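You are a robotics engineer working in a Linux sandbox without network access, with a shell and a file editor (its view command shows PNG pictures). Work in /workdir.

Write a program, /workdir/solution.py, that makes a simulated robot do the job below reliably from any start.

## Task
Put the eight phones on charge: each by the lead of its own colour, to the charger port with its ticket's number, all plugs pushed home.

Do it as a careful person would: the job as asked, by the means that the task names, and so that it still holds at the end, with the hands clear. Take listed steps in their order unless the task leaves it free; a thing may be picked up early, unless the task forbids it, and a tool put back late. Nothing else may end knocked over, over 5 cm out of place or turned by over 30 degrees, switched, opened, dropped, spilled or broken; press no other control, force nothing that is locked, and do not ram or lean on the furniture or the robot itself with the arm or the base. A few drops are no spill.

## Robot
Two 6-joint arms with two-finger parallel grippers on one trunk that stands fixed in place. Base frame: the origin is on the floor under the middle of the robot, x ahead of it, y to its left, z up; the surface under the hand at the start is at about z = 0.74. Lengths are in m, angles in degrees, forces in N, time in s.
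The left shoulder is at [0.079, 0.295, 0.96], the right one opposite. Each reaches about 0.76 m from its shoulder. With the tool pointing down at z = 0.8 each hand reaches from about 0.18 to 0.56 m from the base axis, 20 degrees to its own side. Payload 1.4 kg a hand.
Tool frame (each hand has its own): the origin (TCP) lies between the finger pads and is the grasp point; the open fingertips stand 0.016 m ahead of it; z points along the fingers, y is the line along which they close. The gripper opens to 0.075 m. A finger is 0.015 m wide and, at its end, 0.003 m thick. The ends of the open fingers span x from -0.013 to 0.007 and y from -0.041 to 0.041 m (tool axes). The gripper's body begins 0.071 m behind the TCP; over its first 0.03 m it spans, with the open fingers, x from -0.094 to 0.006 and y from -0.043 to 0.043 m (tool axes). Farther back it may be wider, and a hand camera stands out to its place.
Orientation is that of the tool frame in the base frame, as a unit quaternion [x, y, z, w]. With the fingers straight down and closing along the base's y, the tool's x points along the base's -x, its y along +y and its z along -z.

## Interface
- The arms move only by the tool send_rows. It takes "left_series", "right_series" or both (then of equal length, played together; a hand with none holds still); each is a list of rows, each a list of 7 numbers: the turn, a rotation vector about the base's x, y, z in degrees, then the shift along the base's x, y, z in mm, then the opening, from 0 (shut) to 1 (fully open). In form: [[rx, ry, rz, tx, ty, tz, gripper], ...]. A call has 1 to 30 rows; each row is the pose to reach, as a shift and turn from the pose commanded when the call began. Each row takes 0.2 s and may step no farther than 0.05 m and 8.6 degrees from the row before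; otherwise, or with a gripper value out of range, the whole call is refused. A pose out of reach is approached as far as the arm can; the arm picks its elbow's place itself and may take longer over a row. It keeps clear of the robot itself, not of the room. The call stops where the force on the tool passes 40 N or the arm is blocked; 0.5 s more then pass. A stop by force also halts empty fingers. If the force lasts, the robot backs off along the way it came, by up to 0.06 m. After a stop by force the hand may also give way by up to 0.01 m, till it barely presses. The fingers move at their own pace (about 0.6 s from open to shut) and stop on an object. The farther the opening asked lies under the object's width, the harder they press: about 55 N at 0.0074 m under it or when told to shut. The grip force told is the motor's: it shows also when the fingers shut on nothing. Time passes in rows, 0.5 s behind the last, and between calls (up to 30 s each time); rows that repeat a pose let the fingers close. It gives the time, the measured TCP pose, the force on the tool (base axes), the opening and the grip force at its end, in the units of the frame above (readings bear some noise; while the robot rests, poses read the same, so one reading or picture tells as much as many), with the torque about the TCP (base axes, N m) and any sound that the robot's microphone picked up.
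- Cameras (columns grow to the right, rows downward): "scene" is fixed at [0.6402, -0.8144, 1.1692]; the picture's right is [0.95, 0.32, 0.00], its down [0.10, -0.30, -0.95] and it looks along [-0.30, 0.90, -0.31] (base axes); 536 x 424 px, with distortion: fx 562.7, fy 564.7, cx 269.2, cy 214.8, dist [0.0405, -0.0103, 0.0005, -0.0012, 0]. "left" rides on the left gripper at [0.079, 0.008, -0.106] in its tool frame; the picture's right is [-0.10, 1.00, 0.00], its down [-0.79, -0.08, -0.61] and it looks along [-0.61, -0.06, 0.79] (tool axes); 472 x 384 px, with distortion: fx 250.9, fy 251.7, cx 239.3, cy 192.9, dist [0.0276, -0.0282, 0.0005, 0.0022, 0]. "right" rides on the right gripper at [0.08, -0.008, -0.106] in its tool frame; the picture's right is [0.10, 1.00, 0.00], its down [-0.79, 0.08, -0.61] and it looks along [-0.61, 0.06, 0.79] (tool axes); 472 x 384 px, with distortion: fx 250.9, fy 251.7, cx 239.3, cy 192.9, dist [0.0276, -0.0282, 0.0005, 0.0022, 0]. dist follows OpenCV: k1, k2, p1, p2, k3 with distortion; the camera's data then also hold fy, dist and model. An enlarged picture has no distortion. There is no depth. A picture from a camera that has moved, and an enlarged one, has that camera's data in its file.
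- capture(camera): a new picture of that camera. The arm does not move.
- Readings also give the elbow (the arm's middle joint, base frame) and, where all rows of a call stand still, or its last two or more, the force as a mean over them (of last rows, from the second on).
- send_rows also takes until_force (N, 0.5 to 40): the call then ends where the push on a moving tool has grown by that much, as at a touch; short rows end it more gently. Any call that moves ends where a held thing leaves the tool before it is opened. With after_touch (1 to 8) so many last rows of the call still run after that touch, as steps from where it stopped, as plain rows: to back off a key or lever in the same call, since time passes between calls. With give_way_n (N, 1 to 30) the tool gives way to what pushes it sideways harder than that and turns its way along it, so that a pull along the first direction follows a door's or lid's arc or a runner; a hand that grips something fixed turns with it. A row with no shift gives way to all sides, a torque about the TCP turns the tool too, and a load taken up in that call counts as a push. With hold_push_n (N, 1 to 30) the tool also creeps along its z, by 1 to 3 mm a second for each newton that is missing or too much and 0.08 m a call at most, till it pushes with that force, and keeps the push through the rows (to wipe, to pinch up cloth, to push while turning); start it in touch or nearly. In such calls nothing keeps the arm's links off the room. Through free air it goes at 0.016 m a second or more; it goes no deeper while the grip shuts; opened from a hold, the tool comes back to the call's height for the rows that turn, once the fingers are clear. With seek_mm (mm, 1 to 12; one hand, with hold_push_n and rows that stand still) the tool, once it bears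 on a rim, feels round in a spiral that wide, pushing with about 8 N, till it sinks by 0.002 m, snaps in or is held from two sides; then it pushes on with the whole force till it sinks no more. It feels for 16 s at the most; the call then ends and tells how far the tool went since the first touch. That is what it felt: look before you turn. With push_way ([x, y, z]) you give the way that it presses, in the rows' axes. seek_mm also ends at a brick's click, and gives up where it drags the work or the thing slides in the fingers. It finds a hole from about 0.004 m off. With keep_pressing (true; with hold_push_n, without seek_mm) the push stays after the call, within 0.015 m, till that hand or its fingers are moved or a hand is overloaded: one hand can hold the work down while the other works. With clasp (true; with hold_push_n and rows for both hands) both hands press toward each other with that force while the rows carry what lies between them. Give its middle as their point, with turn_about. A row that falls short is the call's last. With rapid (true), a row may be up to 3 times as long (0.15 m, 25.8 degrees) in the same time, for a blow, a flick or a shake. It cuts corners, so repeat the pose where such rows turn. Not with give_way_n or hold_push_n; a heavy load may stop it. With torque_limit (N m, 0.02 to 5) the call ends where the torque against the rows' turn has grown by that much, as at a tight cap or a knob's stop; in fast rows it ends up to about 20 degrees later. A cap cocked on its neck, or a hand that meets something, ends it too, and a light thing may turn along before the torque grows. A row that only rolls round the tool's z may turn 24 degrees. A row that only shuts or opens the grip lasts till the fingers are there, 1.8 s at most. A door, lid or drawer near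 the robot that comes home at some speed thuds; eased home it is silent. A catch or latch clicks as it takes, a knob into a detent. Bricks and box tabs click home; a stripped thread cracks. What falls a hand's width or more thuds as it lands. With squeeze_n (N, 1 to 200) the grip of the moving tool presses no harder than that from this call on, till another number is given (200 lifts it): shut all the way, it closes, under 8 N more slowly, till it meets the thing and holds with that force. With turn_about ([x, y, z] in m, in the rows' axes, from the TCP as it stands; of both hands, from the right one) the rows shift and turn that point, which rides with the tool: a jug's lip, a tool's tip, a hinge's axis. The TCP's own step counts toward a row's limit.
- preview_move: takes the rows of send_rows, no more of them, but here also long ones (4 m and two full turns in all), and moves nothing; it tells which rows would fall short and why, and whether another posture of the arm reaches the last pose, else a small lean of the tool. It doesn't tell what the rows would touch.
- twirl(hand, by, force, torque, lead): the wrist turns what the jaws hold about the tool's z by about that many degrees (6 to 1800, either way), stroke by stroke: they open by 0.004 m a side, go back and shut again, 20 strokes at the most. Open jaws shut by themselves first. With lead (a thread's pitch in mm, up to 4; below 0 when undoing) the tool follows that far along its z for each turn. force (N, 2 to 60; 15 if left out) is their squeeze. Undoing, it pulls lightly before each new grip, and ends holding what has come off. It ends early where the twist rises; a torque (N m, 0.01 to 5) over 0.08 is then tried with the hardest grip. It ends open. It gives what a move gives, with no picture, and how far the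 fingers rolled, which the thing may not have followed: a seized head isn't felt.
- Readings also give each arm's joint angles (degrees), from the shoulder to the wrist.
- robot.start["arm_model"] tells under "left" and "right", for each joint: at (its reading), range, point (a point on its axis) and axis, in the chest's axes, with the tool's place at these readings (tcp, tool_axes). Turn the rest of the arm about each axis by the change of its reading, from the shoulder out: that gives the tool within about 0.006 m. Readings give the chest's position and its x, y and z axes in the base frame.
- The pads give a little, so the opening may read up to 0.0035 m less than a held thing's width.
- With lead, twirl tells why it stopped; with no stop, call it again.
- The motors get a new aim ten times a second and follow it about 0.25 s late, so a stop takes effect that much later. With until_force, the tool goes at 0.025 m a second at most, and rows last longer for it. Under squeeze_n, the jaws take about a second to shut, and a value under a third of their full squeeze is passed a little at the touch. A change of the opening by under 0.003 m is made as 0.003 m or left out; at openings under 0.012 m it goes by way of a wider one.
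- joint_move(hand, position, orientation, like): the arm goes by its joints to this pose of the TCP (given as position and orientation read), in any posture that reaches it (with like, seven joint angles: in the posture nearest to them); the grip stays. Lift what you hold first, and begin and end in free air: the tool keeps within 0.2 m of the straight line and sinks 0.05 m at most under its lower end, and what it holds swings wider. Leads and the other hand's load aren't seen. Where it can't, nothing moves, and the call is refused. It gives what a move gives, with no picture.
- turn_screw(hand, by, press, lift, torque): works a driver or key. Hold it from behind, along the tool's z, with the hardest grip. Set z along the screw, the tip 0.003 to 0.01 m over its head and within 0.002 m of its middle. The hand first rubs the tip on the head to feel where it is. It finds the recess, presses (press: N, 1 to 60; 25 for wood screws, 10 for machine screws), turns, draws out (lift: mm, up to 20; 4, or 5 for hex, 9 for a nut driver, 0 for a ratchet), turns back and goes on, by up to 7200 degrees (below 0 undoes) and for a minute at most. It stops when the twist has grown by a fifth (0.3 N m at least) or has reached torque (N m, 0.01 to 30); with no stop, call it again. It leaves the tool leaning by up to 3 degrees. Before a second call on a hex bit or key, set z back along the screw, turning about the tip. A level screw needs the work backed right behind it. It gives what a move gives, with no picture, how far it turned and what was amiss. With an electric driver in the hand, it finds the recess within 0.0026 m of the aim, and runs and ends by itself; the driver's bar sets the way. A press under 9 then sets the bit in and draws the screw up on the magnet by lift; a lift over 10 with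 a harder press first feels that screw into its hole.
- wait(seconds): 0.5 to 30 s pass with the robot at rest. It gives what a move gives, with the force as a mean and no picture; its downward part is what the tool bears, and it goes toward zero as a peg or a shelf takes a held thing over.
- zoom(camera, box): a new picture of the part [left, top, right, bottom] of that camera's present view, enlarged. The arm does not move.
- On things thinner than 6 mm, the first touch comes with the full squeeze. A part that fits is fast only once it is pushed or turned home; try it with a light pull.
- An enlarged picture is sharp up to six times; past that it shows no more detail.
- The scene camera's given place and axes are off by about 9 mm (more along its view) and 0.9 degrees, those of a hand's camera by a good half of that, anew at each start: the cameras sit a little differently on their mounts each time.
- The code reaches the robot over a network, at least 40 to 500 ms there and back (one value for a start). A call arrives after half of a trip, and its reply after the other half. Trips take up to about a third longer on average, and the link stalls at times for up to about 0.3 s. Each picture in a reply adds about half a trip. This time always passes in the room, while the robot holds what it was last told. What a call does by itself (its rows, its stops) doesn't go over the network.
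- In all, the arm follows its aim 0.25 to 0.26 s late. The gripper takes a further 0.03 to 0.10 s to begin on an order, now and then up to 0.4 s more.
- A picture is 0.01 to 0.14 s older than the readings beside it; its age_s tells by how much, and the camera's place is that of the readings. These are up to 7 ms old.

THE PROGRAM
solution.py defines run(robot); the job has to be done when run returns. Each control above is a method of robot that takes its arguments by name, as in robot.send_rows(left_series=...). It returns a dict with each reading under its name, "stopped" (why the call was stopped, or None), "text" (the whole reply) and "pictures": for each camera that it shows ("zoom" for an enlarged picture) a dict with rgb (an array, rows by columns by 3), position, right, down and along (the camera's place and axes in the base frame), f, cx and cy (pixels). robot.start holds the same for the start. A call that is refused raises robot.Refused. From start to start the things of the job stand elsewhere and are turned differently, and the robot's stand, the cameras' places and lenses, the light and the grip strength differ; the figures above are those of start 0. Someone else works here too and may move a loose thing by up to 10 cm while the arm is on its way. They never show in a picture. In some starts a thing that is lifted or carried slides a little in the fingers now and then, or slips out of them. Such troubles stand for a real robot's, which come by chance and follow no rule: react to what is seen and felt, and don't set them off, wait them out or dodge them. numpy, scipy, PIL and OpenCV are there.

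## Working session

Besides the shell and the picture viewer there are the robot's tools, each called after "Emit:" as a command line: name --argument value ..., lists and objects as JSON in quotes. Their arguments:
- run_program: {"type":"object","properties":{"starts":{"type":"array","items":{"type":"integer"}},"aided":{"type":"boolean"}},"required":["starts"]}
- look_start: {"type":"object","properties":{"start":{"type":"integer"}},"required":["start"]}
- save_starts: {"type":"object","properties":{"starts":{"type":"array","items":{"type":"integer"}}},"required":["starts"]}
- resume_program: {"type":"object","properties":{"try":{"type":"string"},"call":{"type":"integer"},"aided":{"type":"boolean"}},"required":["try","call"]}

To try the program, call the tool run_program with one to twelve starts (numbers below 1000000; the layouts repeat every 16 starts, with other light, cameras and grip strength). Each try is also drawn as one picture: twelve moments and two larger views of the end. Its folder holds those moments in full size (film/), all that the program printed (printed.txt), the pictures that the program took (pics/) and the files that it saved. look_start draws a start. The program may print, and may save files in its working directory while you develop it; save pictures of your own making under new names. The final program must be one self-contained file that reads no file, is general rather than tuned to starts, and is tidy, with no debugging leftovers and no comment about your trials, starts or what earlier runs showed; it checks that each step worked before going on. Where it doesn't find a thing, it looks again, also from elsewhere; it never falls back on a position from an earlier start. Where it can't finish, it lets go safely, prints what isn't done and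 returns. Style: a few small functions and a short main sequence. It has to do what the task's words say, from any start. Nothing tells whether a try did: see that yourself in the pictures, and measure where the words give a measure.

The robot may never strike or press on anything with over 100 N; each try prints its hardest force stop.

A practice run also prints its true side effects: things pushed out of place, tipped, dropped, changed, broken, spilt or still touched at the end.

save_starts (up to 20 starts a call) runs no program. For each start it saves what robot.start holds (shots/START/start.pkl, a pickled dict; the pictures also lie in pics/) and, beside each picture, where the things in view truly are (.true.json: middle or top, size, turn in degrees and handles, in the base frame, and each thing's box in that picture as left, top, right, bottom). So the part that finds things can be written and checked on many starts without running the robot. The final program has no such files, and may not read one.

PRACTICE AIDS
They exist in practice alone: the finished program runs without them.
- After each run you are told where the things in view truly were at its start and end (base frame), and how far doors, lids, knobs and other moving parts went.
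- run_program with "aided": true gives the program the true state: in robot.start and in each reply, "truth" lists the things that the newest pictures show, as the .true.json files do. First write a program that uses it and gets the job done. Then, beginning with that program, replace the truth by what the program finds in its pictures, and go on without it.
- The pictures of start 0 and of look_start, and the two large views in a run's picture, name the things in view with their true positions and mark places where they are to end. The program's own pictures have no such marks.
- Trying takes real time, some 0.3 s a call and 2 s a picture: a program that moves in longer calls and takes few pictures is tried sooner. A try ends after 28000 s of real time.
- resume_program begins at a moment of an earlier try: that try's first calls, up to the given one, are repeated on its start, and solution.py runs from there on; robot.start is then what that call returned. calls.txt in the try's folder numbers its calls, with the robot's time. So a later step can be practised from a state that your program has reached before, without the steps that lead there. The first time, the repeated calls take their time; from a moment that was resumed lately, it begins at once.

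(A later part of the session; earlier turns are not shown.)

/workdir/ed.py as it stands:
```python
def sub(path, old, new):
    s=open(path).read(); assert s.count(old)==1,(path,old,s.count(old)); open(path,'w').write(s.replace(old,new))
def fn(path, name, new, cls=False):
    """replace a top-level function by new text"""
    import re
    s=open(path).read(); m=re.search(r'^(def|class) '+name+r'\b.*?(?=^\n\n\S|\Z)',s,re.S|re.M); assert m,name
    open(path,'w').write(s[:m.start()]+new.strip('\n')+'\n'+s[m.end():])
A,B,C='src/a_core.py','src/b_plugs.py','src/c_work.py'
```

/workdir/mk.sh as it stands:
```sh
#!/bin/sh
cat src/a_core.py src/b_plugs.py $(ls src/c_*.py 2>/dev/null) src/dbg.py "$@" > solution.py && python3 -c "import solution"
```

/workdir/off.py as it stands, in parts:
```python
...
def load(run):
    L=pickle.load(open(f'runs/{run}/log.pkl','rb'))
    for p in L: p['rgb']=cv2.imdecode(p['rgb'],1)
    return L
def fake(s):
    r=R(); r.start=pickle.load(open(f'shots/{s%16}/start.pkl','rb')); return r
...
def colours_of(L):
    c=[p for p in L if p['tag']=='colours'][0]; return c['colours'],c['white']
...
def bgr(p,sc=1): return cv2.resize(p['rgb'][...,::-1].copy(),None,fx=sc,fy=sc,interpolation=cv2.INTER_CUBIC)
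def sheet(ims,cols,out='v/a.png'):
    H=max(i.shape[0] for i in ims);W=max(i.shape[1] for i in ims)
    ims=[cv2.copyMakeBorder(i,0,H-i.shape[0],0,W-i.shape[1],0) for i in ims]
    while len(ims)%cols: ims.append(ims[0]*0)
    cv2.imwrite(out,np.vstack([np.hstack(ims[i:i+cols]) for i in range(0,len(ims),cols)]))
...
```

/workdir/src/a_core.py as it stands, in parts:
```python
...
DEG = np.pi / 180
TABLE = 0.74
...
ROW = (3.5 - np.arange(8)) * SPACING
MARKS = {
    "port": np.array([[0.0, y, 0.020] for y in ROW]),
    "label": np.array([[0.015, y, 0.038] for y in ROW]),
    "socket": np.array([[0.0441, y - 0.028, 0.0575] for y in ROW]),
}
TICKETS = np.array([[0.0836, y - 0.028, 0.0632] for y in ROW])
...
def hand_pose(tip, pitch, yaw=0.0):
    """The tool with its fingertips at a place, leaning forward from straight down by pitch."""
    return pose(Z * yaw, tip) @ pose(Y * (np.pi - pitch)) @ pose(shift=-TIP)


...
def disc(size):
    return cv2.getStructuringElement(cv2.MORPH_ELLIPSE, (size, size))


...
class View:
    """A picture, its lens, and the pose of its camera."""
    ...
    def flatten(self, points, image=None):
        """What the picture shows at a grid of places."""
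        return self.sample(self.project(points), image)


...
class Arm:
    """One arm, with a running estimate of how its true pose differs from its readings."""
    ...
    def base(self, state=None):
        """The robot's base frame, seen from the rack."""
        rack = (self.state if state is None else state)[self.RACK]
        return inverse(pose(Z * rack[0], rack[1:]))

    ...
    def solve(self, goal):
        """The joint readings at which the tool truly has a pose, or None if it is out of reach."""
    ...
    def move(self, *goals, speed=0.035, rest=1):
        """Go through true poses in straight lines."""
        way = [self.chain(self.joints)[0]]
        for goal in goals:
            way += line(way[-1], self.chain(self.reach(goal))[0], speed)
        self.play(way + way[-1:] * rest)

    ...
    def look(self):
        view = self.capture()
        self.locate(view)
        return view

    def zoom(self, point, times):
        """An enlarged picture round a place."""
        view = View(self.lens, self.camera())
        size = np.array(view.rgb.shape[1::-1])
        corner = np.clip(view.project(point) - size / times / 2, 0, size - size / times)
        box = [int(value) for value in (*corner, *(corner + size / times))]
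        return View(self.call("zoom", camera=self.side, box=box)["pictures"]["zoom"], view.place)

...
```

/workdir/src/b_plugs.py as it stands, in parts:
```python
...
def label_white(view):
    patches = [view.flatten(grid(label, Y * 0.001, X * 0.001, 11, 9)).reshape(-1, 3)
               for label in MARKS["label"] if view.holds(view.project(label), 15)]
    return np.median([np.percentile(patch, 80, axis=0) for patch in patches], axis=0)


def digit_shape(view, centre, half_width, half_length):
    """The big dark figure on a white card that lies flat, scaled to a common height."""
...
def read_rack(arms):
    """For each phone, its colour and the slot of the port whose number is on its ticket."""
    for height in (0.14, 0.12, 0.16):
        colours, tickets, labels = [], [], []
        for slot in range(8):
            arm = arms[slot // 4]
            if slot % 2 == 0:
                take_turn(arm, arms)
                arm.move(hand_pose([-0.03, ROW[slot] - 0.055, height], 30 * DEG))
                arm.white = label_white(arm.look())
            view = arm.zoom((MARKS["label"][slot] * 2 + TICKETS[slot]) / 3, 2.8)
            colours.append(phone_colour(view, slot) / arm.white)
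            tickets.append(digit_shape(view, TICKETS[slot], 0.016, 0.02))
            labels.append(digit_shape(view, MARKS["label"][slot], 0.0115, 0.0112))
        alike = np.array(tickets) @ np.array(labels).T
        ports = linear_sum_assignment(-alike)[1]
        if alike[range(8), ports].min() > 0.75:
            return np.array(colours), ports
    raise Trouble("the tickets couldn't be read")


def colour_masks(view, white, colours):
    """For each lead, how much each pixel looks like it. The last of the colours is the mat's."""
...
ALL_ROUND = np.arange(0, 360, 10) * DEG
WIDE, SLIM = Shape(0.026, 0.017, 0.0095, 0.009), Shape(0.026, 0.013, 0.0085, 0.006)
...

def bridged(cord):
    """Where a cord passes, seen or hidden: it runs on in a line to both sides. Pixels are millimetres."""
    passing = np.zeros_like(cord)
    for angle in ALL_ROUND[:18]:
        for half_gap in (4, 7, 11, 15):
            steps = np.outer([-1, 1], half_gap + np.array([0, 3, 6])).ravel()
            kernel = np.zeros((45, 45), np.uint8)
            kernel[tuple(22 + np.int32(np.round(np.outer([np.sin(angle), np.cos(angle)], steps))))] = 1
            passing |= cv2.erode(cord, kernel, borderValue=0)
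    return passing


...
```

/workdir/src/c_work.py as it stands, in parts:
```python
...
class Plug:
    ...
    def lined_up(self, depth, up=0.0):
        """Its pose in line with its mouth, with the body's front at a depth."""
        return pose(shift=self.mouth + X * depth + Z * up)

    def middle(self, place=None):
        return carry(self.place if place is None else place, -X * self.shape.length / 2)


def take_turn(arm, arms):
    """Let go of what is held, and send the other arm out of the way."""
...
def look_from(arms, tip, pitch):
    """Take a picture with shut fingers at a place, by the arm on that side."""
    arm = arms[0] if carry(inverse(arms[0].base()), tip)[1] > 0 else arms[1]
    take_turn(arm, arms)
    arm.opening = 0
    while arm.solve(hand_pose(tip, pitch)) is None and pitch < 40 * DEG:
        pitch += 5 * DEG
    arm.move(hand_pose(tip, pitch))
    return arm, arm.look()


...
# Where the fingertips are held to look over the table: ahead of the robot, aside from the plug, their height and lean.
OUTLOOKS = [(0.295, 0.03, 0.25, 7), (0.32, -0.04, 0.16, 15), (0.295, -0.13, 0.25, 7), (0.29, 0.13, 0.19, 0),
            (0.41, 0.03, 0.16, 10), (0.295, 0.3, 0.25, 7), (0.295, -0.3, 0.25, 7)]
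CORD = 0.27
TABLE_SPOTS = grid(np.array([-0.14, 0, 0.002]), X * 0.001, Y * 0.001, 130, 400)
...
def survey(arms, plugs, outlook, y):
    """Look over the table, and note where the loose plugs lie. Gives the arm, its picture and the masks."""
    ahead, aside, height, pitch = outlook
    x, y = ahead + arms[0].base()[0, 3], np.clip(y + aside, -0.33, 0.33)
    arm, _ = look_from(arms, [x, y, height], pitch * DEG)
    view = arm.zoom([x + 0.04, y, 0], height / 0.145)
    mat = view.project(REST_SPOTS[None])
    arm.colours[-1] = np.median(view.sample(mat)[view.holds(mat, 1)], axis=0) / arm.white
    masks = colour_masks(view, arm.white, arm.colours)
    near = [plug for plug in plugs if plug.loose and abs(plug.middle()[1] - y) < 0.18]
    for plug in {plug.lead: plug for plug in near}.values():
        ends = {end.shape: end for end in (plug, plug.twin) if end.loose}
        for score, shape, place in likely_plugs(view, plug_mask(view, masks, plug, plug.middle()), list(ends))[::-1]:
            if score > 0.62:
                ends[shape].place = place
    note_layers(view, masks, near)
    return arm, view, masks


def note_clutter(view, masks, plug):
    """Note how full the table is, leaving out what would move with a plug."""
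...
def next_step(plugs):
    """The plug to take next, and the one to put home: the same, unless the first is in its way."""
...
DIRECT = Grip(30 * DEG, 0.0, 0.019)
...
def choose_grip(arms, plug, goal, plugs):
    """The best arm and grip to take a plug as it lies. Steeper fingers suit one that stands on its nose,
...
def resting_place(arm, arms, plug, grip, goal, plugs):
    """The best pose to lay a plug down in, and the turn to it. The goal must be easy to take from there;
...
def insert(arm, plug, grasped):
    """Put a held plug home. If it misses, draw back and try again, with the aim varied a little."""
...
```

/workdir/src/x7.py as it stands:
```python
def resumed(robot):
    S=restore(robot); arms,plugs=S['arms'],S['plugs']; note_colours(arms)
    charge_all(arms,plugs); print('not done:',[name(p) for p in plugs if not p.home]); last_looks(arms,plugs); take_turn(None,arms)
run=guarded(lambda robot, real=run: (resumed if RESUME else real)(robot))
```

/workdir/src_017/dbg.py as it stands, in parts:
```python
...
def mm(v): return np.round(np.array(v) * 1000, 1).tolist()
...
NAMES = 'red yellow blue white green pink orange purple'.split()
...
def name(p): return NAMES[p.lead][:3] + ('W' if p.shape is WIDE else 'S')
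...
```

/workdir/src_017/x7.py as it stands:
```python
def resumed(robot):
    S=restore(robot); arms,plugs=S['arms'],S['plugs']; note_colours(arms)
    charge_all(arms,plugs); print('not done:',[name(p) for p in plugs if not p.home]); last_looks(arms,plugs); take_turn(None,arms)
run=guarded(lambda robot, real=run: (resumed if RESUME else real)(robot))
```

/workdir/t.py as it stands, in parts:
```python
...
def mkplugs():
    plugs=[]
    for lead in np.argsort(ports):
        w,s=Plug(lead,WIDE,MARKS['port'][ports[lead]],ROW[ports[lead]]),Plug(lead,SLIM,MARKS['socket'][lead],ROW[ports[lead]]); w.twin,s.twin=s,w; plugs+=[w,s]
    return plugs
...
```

```bash
cd /workdir; for s in 38 39 33 41; do echo "## $s"; cut -c1-700 runs/018_start$s/notes.txt; done; python3 -c "
from off import *
ims=[]
for r in ['018_start38','018_start39','018_start33','018_start41']:
    for p in load(r):
        if p['tag']=='over' and p.get('box'): ims.append(bgr(p)[::-1,::-1].copy())
sheet([ims[i] for k in range(4) for i in (3*k+2,3*k+1,3*k)],3)
"
```

```text
## 38
[('bluW', [-47.0, 308.3], []), ('bluS', [-54.0, 268.3], []), ('redW', [-118.0, 210.3], []), ('redS', [-95.0, 176.3], []), ('yelW', [-64.0, 49.3], []), ('yelS', [-68.0, 9.3], []), ('greW', [-95.0, 123.3], []), ('greS', [-107.0, 84.3], []), ('pinW', [-102.0, -31.1], []), ('pinS', [-93.0, -70.1], []), ('whiW', [-144.0, -116.1], []), ('whiS', [-142.0, -156.1], []), ('purW', [-133.0, -202.3], []), ('purS', [-110.0, -238.3], []), ('oraW', [-55.0, -302.3], ['pur']), ('oraS', [-71.0, -339.3], ['pur'])]
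[('bluW', 0.1), ('redW', 0.1), ('yelW', 0.6), ('greW', 2.1), ('pinW', 0.1), ('whiW', 0.1), ('purW', 0.1), ('oraW', 1.6)]
## 39
[('bluW', [-63.0, 303.1], []), ('bluS', [-81.0, 267.1], []), ('redW', [-75.0, 217.1], []), ('redS', [-69.0, 178.1], []), ('yelW', [-68.0, 47.1], []), ('yelS', [-55.0, 9.1], []), ('greW', [-137.0, 109.1], []), ('greS', [-144.0, 70.1], []), ('pinW', [-121.0, -29.7], []), ('pinS', [-128.0, -65.7], []), ('whiW', [-120.0, -119.7], []), ('whiS', [-122.0, -159.7], []), ('purW', [-41.0, -163.7], ['whi']), ('purS', [-36.0, -202.7], []), ('oraW', [-81.0, -294.3], []), ('oraS', [-97.0, -331.3], [])]
[('bluW', 0.1), ('redW', 0.1), ('yelW', 0.6), ('greW', 2.1), ('pinW', 0.1), ('whiW', 0.1), ('purW', 1.6), ('oraW', 0.1)]
## 33
[('bluW', [-163.0, 281.8], []), ('bluS', [-135.0, 253.8], []), ('redW', [-91.0, 216.8], ['blu']), ('redS', [-96.0, 176.8], ['blu']), ('yelW', [-51.0, 39.8], ['gre']), ('yelS', [-61.0, 0.8], ['gre']), ('greW', [-135.0, 71.8], []), ('greS', [-140.0, 30.8], []), ('pinW', [-63.0, -38.2], []), ('pinS', [-54.0, -77.2], []), ('whiW', [-107.0, -115.2], []), ('whiS', [-105.0, -156.2], []), ('purW', [-119.0, -192.7], []), ('purS', [-128.0, -231.7], []), ('oraW', [-43.0, -297.7], []), ('oraS', [-53.0, -336.7], [])]
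[('bluW', 0.1), ('redW', 1.6), ('yelW', 1.6), ('greW', 2.1), ('pinW', 0.1), ('whiW', 0.1), ('purW', 0.1), ('oraW', 0.1)]
## 41
[('bluW', [-83.0, 296.8], []), ('bluS', [-101.0, 260.8], []), ('redW', [-144.0, 187.8], []), ('redS', [-145.0, 147.8], []), ('yelW', [-56.0, 41.8], []), ('yelS', [-73.0, 5.9], []), ('greW', [-43.0, 195.8], []), ('greS', [-56.0, 157.8], []), ('pinW', [-120.0, -42.1], []), ('pinS', [-115.0, -82.1], []), ('whiW', [-40.0, -120.1], []), ('whiS', [-42.0, -160.1], []), ('purW', [-52.0, -255.8], []), ('purS', [-56.0, -295.8], []), ('oraW', [-132.0, -285.8], []), ('oraS', [-127.0, -325.8], [])]
[('bluW', 0.1), ('redW', 1.1), ('yelW', 2.1), ('greW', 2.1), ('pinW', 0.1), ('whiW', 0.1), ('purW', 0.1), ('oraW', 1.1)]
```

View /workdir/v/a.png

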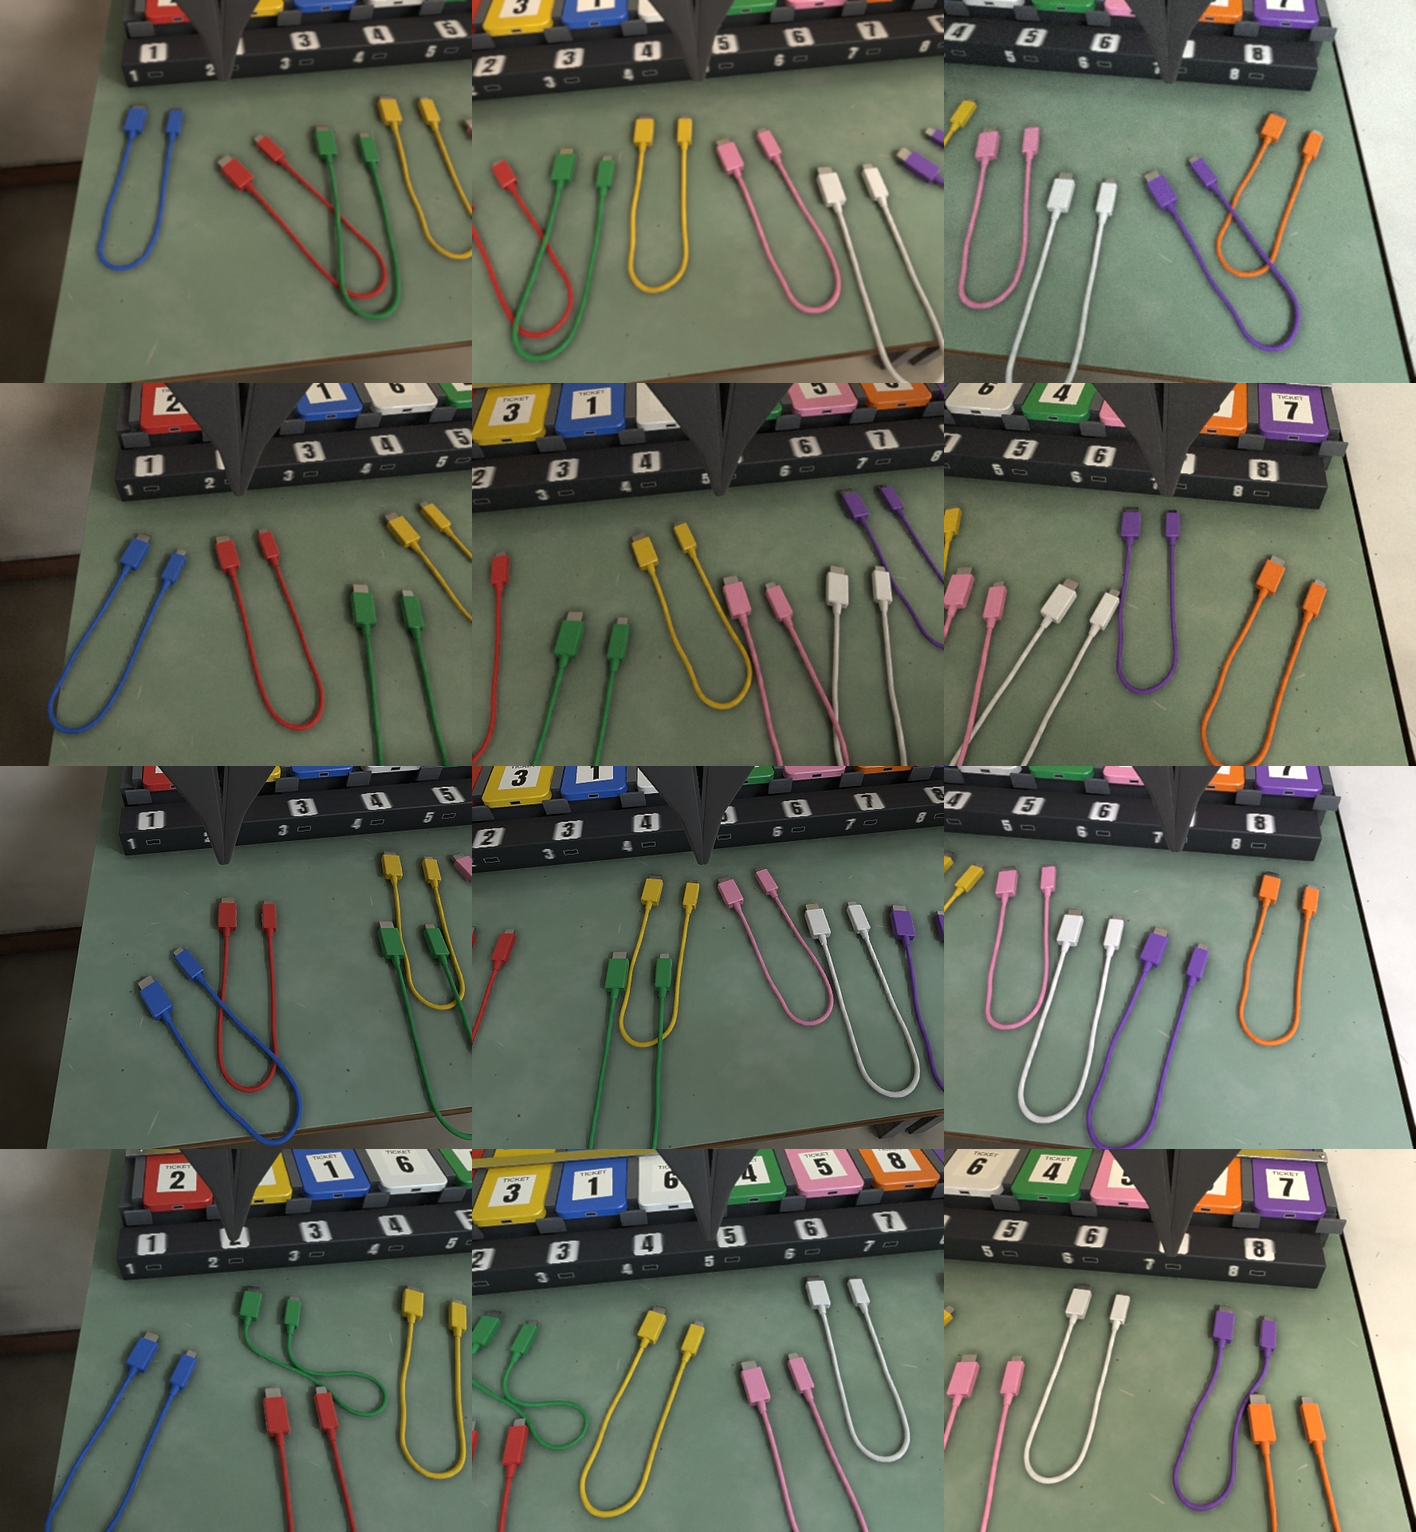

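```bash
cd /workdir && python3 - <<'EOF'
from off import *
from t import mkplugs
for r in ('018_start39','018_start41'):
    L=load(r); print([(p['n'],p['side'][0],'z' if p.get('box') else 'c') for p in L if p['tag']==''])
L=load('018_start38'); C,W=colours_of(L)
p=[p for p in L if p['tag']=='over' and p.get('box')][2]; v=View(p,p['place']); masks=colour_masks(v,W[p['side']],C)
ims=[]
cs={l:cv2.morphologyEx(np.uint8(v.flatten(TABLE_SPOTS,masks[l])>0.5),cv2.MORPH_OPEN,disc(3)) for l in (0,4)}
ps={l:bridged(cs[l]) for l in cs}
print(np.sum(cs[0]*ps[4]),np.sum(cs[4]*ps[0]))
def cut(im): return cv2.resize(np.ascontiguousarray(im[450:650,20:200].swapaxes(0,1)[::-1,::-1]),None,fx=2.5,fy=2.5,interpolation=cv2.INTER_NEAREST)
ims=[cut(v.flatten(TABLE_SPOTS)[...,::-1].astype(np.uint8)),cut(np.dstack([ps[0]*0,cs[4],cs[0]])*255),cut(np.dstack([ps[0]*255,cs[4]*255,cs[0]*255]))]
sheet(ims,3)
EOF
```

```text
[(3, 'l', 'c'), (5, 'l', 'z'), (6, 'l', 'c'), (11, 'r', 'c'), (13, 'r', 'z'), (14, 'r', 'c'), (19, 'l', 'c'), (20, 'l', 'z'), (21, 'l', 'z'), (23, 'l', 'c'), (24, 'l', 'z'), (25, 'l', 'z'), (28, 'r', 'c'), (29, 'r', 'z'), (30, 'r', 'z'), (32, 'r', 'c'), (33, 'r', 'z'), (34, 'r', 'z'), (37, 'l', 'c'), (38, 'l', 'z'), (39, 'l', 'z'), (41, 'l', 'c'), (42, 'l', 'z'), (43, 'l', 'z'), (46, 'r', 'c'), (47, 'r', 'z'), (48, 'r', 'z'), (50, 'r', 'c'), (51, 'r', 'z'), (52, 'r', 'z'), (55, 'l', 'c'), (56, 'l', 'z'), (57, 'l', 'z'), (59, 'l', 'c'), (60, 'l', 'z'), (61, 'l', 'z'), (64, 'r', 'c'), (65, 'r', 'z'), (66, 'r', 'z'), (68, 'r', 'c'), (69, 'r', 'z'), (70, 'r', 'z')]
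[(3, 'l', 'c'), (5, 'l', 'c'), (7, 'l', 'z'), (8, 'l', 'c'), (13, 'r', 'c'), (15, 'r', 'z'), (16, 'r', 'c'), (21, 'l', 'c'), (22, 'l', 'z'), (23, 'l', 'z'), (25, 'l', 'c'), (26, 'l', 'z'), (27, 'l', 'z'), (30, 'r', 'c'), (31, 'r', 'z'), (32, 'r', 'z'), (34, 'r', 'c'), (35, 'r', 'z'), (36, 'r', 'z')]
0 8
```

View /workdir/v/a.png

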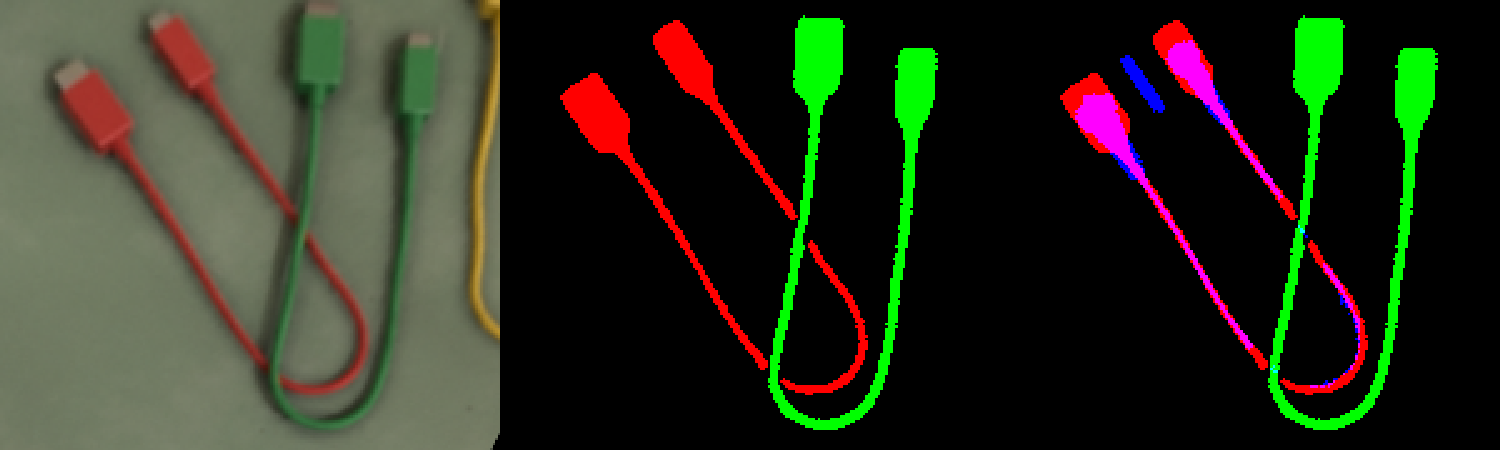

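```bash
cd /workdir && python3 - <<'EOF'
from off import *
ims=[]
for r in ('018_start39','017_start39','018_start38','018_start33','018_start41'):
  L=load(r); Zs=[p for p in L if p['tag']=='' and p.get('box')][2:]
  for k in range(len(Zs)//8):
    T,B=[],[]
    for slot,p in enumerate(Zs[8*k:8*k+8]):
        v=View(p,p['place']); T.append(digit_shape(v,TICKETS[slot],0.016,0.02)); B.append(digit_shape(v,MARKS['label'][slot],0.0115,0.0112))
    al=np.array(T)@np.array(B).T; ports=linear_sum_assignment(-al)[1]; print(r,k,ports+1,al[range(8),ports].round(2),np.sort(al,1)[:,-2].round(2))
    if r.endswith('39'): ims+=[cv2.resize(((t.reshape(35,29)[::-1,::-1]*2000+100).clip(0,255)).astype(np.uint8),None,fx=2,fy=2) for t in T+B]
sheet(ims,16)
EOF
```

```text
018_start39 0 [2 3 1 5 4 6 8 7] [0.98 0.99 0.98 0.86 0.99 0.54 0.98 1.  ] [0.81 0.87 0.69 0.94 0.83 0.54 0.94 0.72]
018_start39 1 [2 3 1 6 4 5 8 7] [0.97 0.99 0.98 0.99 0.99 0.54 0.98 0.54] [0.79 0.86 0.69 0.94 0.82 0.6  0.94 0.66]
018_start39 2 [2 3 1 6 4 5 8 7] [0.98 0.99 0.98 0.99 0.99 0.99 0.99 1.  ] [0.8  0.87 0.71 0.94 0.83 0.88 0.94 0.74]
017_start39 0 [2 3 1 6 4 5 8 7] [0.98 0.99 0.98 0.99 0.99 0.99 0.99 1.  ] [0.81 0.87 0.7  0.94 0.82 0.88 0.94 0.73]
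018_start38 0 [2 3 1 6 4 5 8 7] [0.98 0.99 0.98 0.99 0.99 0.99 0.98 0.99] [0.8  0.86 0.7  0.93 0.82 0.87 0.94 0.72]
018_start33 0 [2 3 1 6 4 5 8 7] [0.98 0.99 0.98 0.99 0.99 0.99 0.98 0.99] [0.78 0.88 0.69 0.95 0.83 0.88 0.94 0.73]
018_start41 0 [2 3 1 6 4 5 8 7] [0.98 0.99 0.98 0.99 1.   0.99 0.98 1.  ] [0.81 0.87 0.7  0.94 0.83 0.87 0.94 0.74]
```

View /workdir/v/a.png

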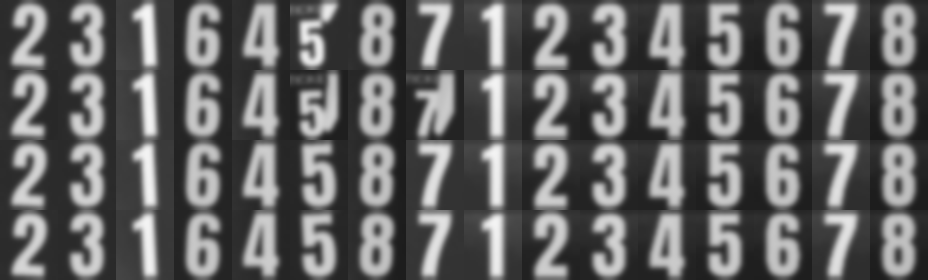

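```bash
cd /workdir && python3 - <<'EOF'
from ed import *
sub(B,"for height in (0.14, 0.12, 0.16):","for height in (0.16, 0.18, 0.14):")
sub(B,".min() > 0.75:",".min() > 0.9:")
fn(B,'bridged','''
def bridged(cord):
    """Where a cord passes unseen: it runs on in a line to both sides. Pixels are millimetres."""
    cord, passing = cv2.dilate(cord, disc(3)), np.zeros_like(cord)
    for angle, half_gap in product(ALL_ROUND[:18], (4, 7, 11, 15)):
        steps = np.outer([-1, 1], half_gap + np.array([0, 3, 6])).ravel()
        kernel = np.zeros((45, 45), np.uint8)
        kernel[tuple(22 + np.int32(np.round(np.outer([np.sin(angle), np.cos(angle)], steps))))] = 1
        passing |= cv2.erode(cord, kernel, borderValue=0)
    return passing & ~cord
''')
s=open(C).read(); a=s.index('OUTLOOKS = '); b=s.index('CORD = 0.27')
open(C,'w').write(s[:a]+'''OUTLOOKS = [(0.292, 0.03, 0.24, 2.5), (0.32, -0.04, 0.16, 13), (0.292, -0.13, 0.24, 2.5), (0.29, 0.13, 0.19, -3),
            (0.41, 0.03, 0.16, 8), (0.292, 0.3, 0.24, 2.5), (0.292, -0.3, 0.24, 2.5)]
'''+s[b:])
sub(C,'''    x, y = ahead + arms[0].base()[0, 3], np.clip(y + aside, -0.33, 0.33)
    arm, _ = look_from(arms, [x, y, height], pitch * DEG)
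    view = arm.zoom([x + 0.04, y, 0], height / 0.145)
''','''    distance, y = -arms[0].base()[0, 3], np.clip(y + aside, -0.33, 0.33)
    arm, _ = look_from(arms, [ahead - distance, y, height], (pitch + 100 * (distance - 0.468)) * DEG)
    view = arm.zoom([ahead - distance + 0.03, y, 0], height / 0.14)
''')
sub(C,"        pitch += 5 * DEG\n","        pitch += 2 * DEG\n")
EOF
cat > t7.py <<'EOF'
from off import *
from t import mkplugs
r=fake(7)
for side,ys in (('left',(0.232,0.068)),('right',(-0.096,-0.26))):
    a=Arm(r,side)
    print([a.solve(hand_pose([-0.03,y,h],30*DEG)) is not None for rx in (0.45,0.54) for ry in (0.04,0.2) for _ in [a.state.__setitem__(a.RACK,[0,rx,ry,TABLE])] for y in ys for h in (0.16,0.18)])
import time
for r in ['018_start38','018_start39','018_start33','018_start41']:
    L=load(r); C,W=colours_of(L); plugs=mkplugs()
    for p in [p for p in L if p['tag']=='over' and p.get('box')]:
        v=View(p,p['place']); t=time.time()
        class A: pass
        a=A(); a.white=W[p['side']]; a.colours=C; a.zoom=lambda *k: v; a.base=lambda: p['base']
        import off; off.look_from=lambda *k:(a,None)
        survey([a],plugs,OUTLOOKS[0],v.place[1,3]-0.03)
    print(r,round(time.time()-t,1),{name(q):[NAMES[l][:3] for l in q.under] for q in plugs if q.under and q.shape is WIDE})
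EOF
python3 t7.py; python3 - <<'EOF'
import pickle,glob
import sys
sys.path.insert(0,'/workdir')
from off import *
for r in sorted(glob.glob('runs/017_*')+glob.glob('runs/016_*')):
    try:
        L=pickle.load(open(r+'/log.pkl','rb')); print(r[-2:],np.round(-[p for p in L if 'base' in p][-1]['base'][:2,3],3).tolist(),end=' ')
    except Exception as e: print(e)
EOF
```

```text
[True, True, True, True, True, True, True, True, True, True, True, True, True, True, True, True]
[True, True, True, True, True, True, True, True, True, True, True, True, False, False, True, True]
018_start38 2.7 {'redW': ['gre'], 'oraW': ['pur']}
018_start39 2.0 {'whiW': ['pin'], 'purW': ['whi']}
018_start33 2.1 {'redW': ['blu'], 'yelW': ['gre']}
018_start41 1.7 {}
16 [0.515, 0.142] 17 [0.508, 0.092] 18 [0.519, 0.091] 19 [0.503, 0.14] 20 [0.478, 0.089] 23 [0.469, 0.09] 25 [0.46, 0.187] 31 [0.469, 0.088] 32 [0.52, 0.144] 33 [0.511, 0.09] 34 [0.519, 0.091] 35 [0.503, 0.141] 38 [0.536, 0.117] 39 [0.469, 0.089] 40 [0.459, 0.091] 41 [0.46, 0.187] 
```

```bash
cd /workdir && python3 - <<'EOF'
from ed import *
sub(B,'''            arm = arms[slot // 4]
            if slot % 2 == 0:
                take_turn(arm, arms)
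                arm.move(hand_pose([-0.03, ROW[slot] - 0.055, height], 30 * DEG))
                arm.white = label_white(arm.look())
''','''            if slot % 2 == 0:
                arm, view = look_from(arms, [-0.03, ROW[slot] - 0.055, height], 30 * DEG)
                arm.white = label_white(view)
''')
EOF
./mk.sh src/x7.py && cat > t8.py <<'EOF'
# dry run of planning / resting places on the surveyed layouts
from off import *
from t import mkplugs
import off,time
for r in ['018_start38','018_start39','018_start33','018_start41']:
    L=load(r); C,W=colours_of(L); plugs=mkplugs(); rb=fake(int(r[-2:])); arms=[Arm(rb,s) for s in ('left','right')]
    for a in arms:
        p=[p for p in L if p['side']==a.side][-1]; a.state=p['state']; a.white=W[a.side]; a.colours=C
    for p in [p for p in L if p['tag']=='over' and p.get('box')]:
        v=View(p,p['place']); a=arms[p['side']=='right']; a.zoom=lambda *k: v
        off.look_from=lambda *k:(a,None)
        _,_,masks=survey(arms,plugs,OUTLOOKS[0],v.place[1,3]-0.03)
        for q in plugs:
            if abs(q.middle()[1]-v.place[1,3])<0.14: note_clutter(v,masks,q)
    out=[]
    for k in range(40):
        plug,goal=next_step(plugs)
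        if plug is None: break
        arm,grip=choose_grip(arms,plug,goal,plugs)
        if plug is goal:
            out.append(name(plug)+('' if grip==DIRECT else f'/G{grip.pitch/DEG:.0f},{grip.behind}'))
            if grip!=DIRECT: rp=resting_place(arm,arms,plug,grip,goal,plugs); out.append(str(rp and mm(rp[0][:2,3])))
            plug.home=True; plug.place=plug.lined_up(0)
            for o in plugs: o.moves=0; o.under=o.under-{plug.lead} if plug.shape is SLIM else o.under
        else:
            t=time.time(); rp=resting_place(arm,arms,plug,grip,goal,plugs); plug.moves+=1+(rp is None)
            out.append(f"{name(plug)}>{name(goal)}{mm(plug.middle()[:2])}G{grip.pitch/DEG:.0f}->{rp and (mm(plug.middle(rp[0])[:2]),round(rp[1]/DEG))}")
            if rp: plug.place=rp[0]
    print(r,' '.join(out))
EOF
python3 t8.py
```

```text
018_start38 bluS>bluW[-54.0, 268.3]G10->([-60.0, 240.0], -20) bluW pinW whiW purW yelW pinS redW yelS greW whiS greS redS bluS oraW purS oraS
018_start39 bluS>bluW[-81.0, 267.1]G10->([-110.0, 270.0], 0) bluW redS>redW[-69.0, 178.1]G10->([-70.0, 140.0], -25) redW pinW oraW yelW greW yelS redS bluS whiW greS/G20,0.018 [-127.2, 67.7] purS>purW[-36.0, -202.7]G10->([-60.0, -250.0], -25) purW oraS purS pinS whiS
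018_start33 bluW pinW whiW purW oraW oraS purS pinS redW yelW greW greS whiS yelS bluS redS
018_start41 bluW pinW whiW purW oraW oraS purS pinS greW>redW[-43.0, 195.8]G10->([-110.0, 220.0], 20) redW/G20,0.018 [-140.8, 259.2] redS/G20,0.018 [-57.4, 86.6] greS>yelW[-56.0, 157.8]G10->([-70.0, 80.0], -25) yelW yelS greW whiS greS bluS
```

```bash
cd /workdir && ./mk.sh src/x7.py && rm -rf src_019 && cp -r src src_019
```

```text
(no output)
```

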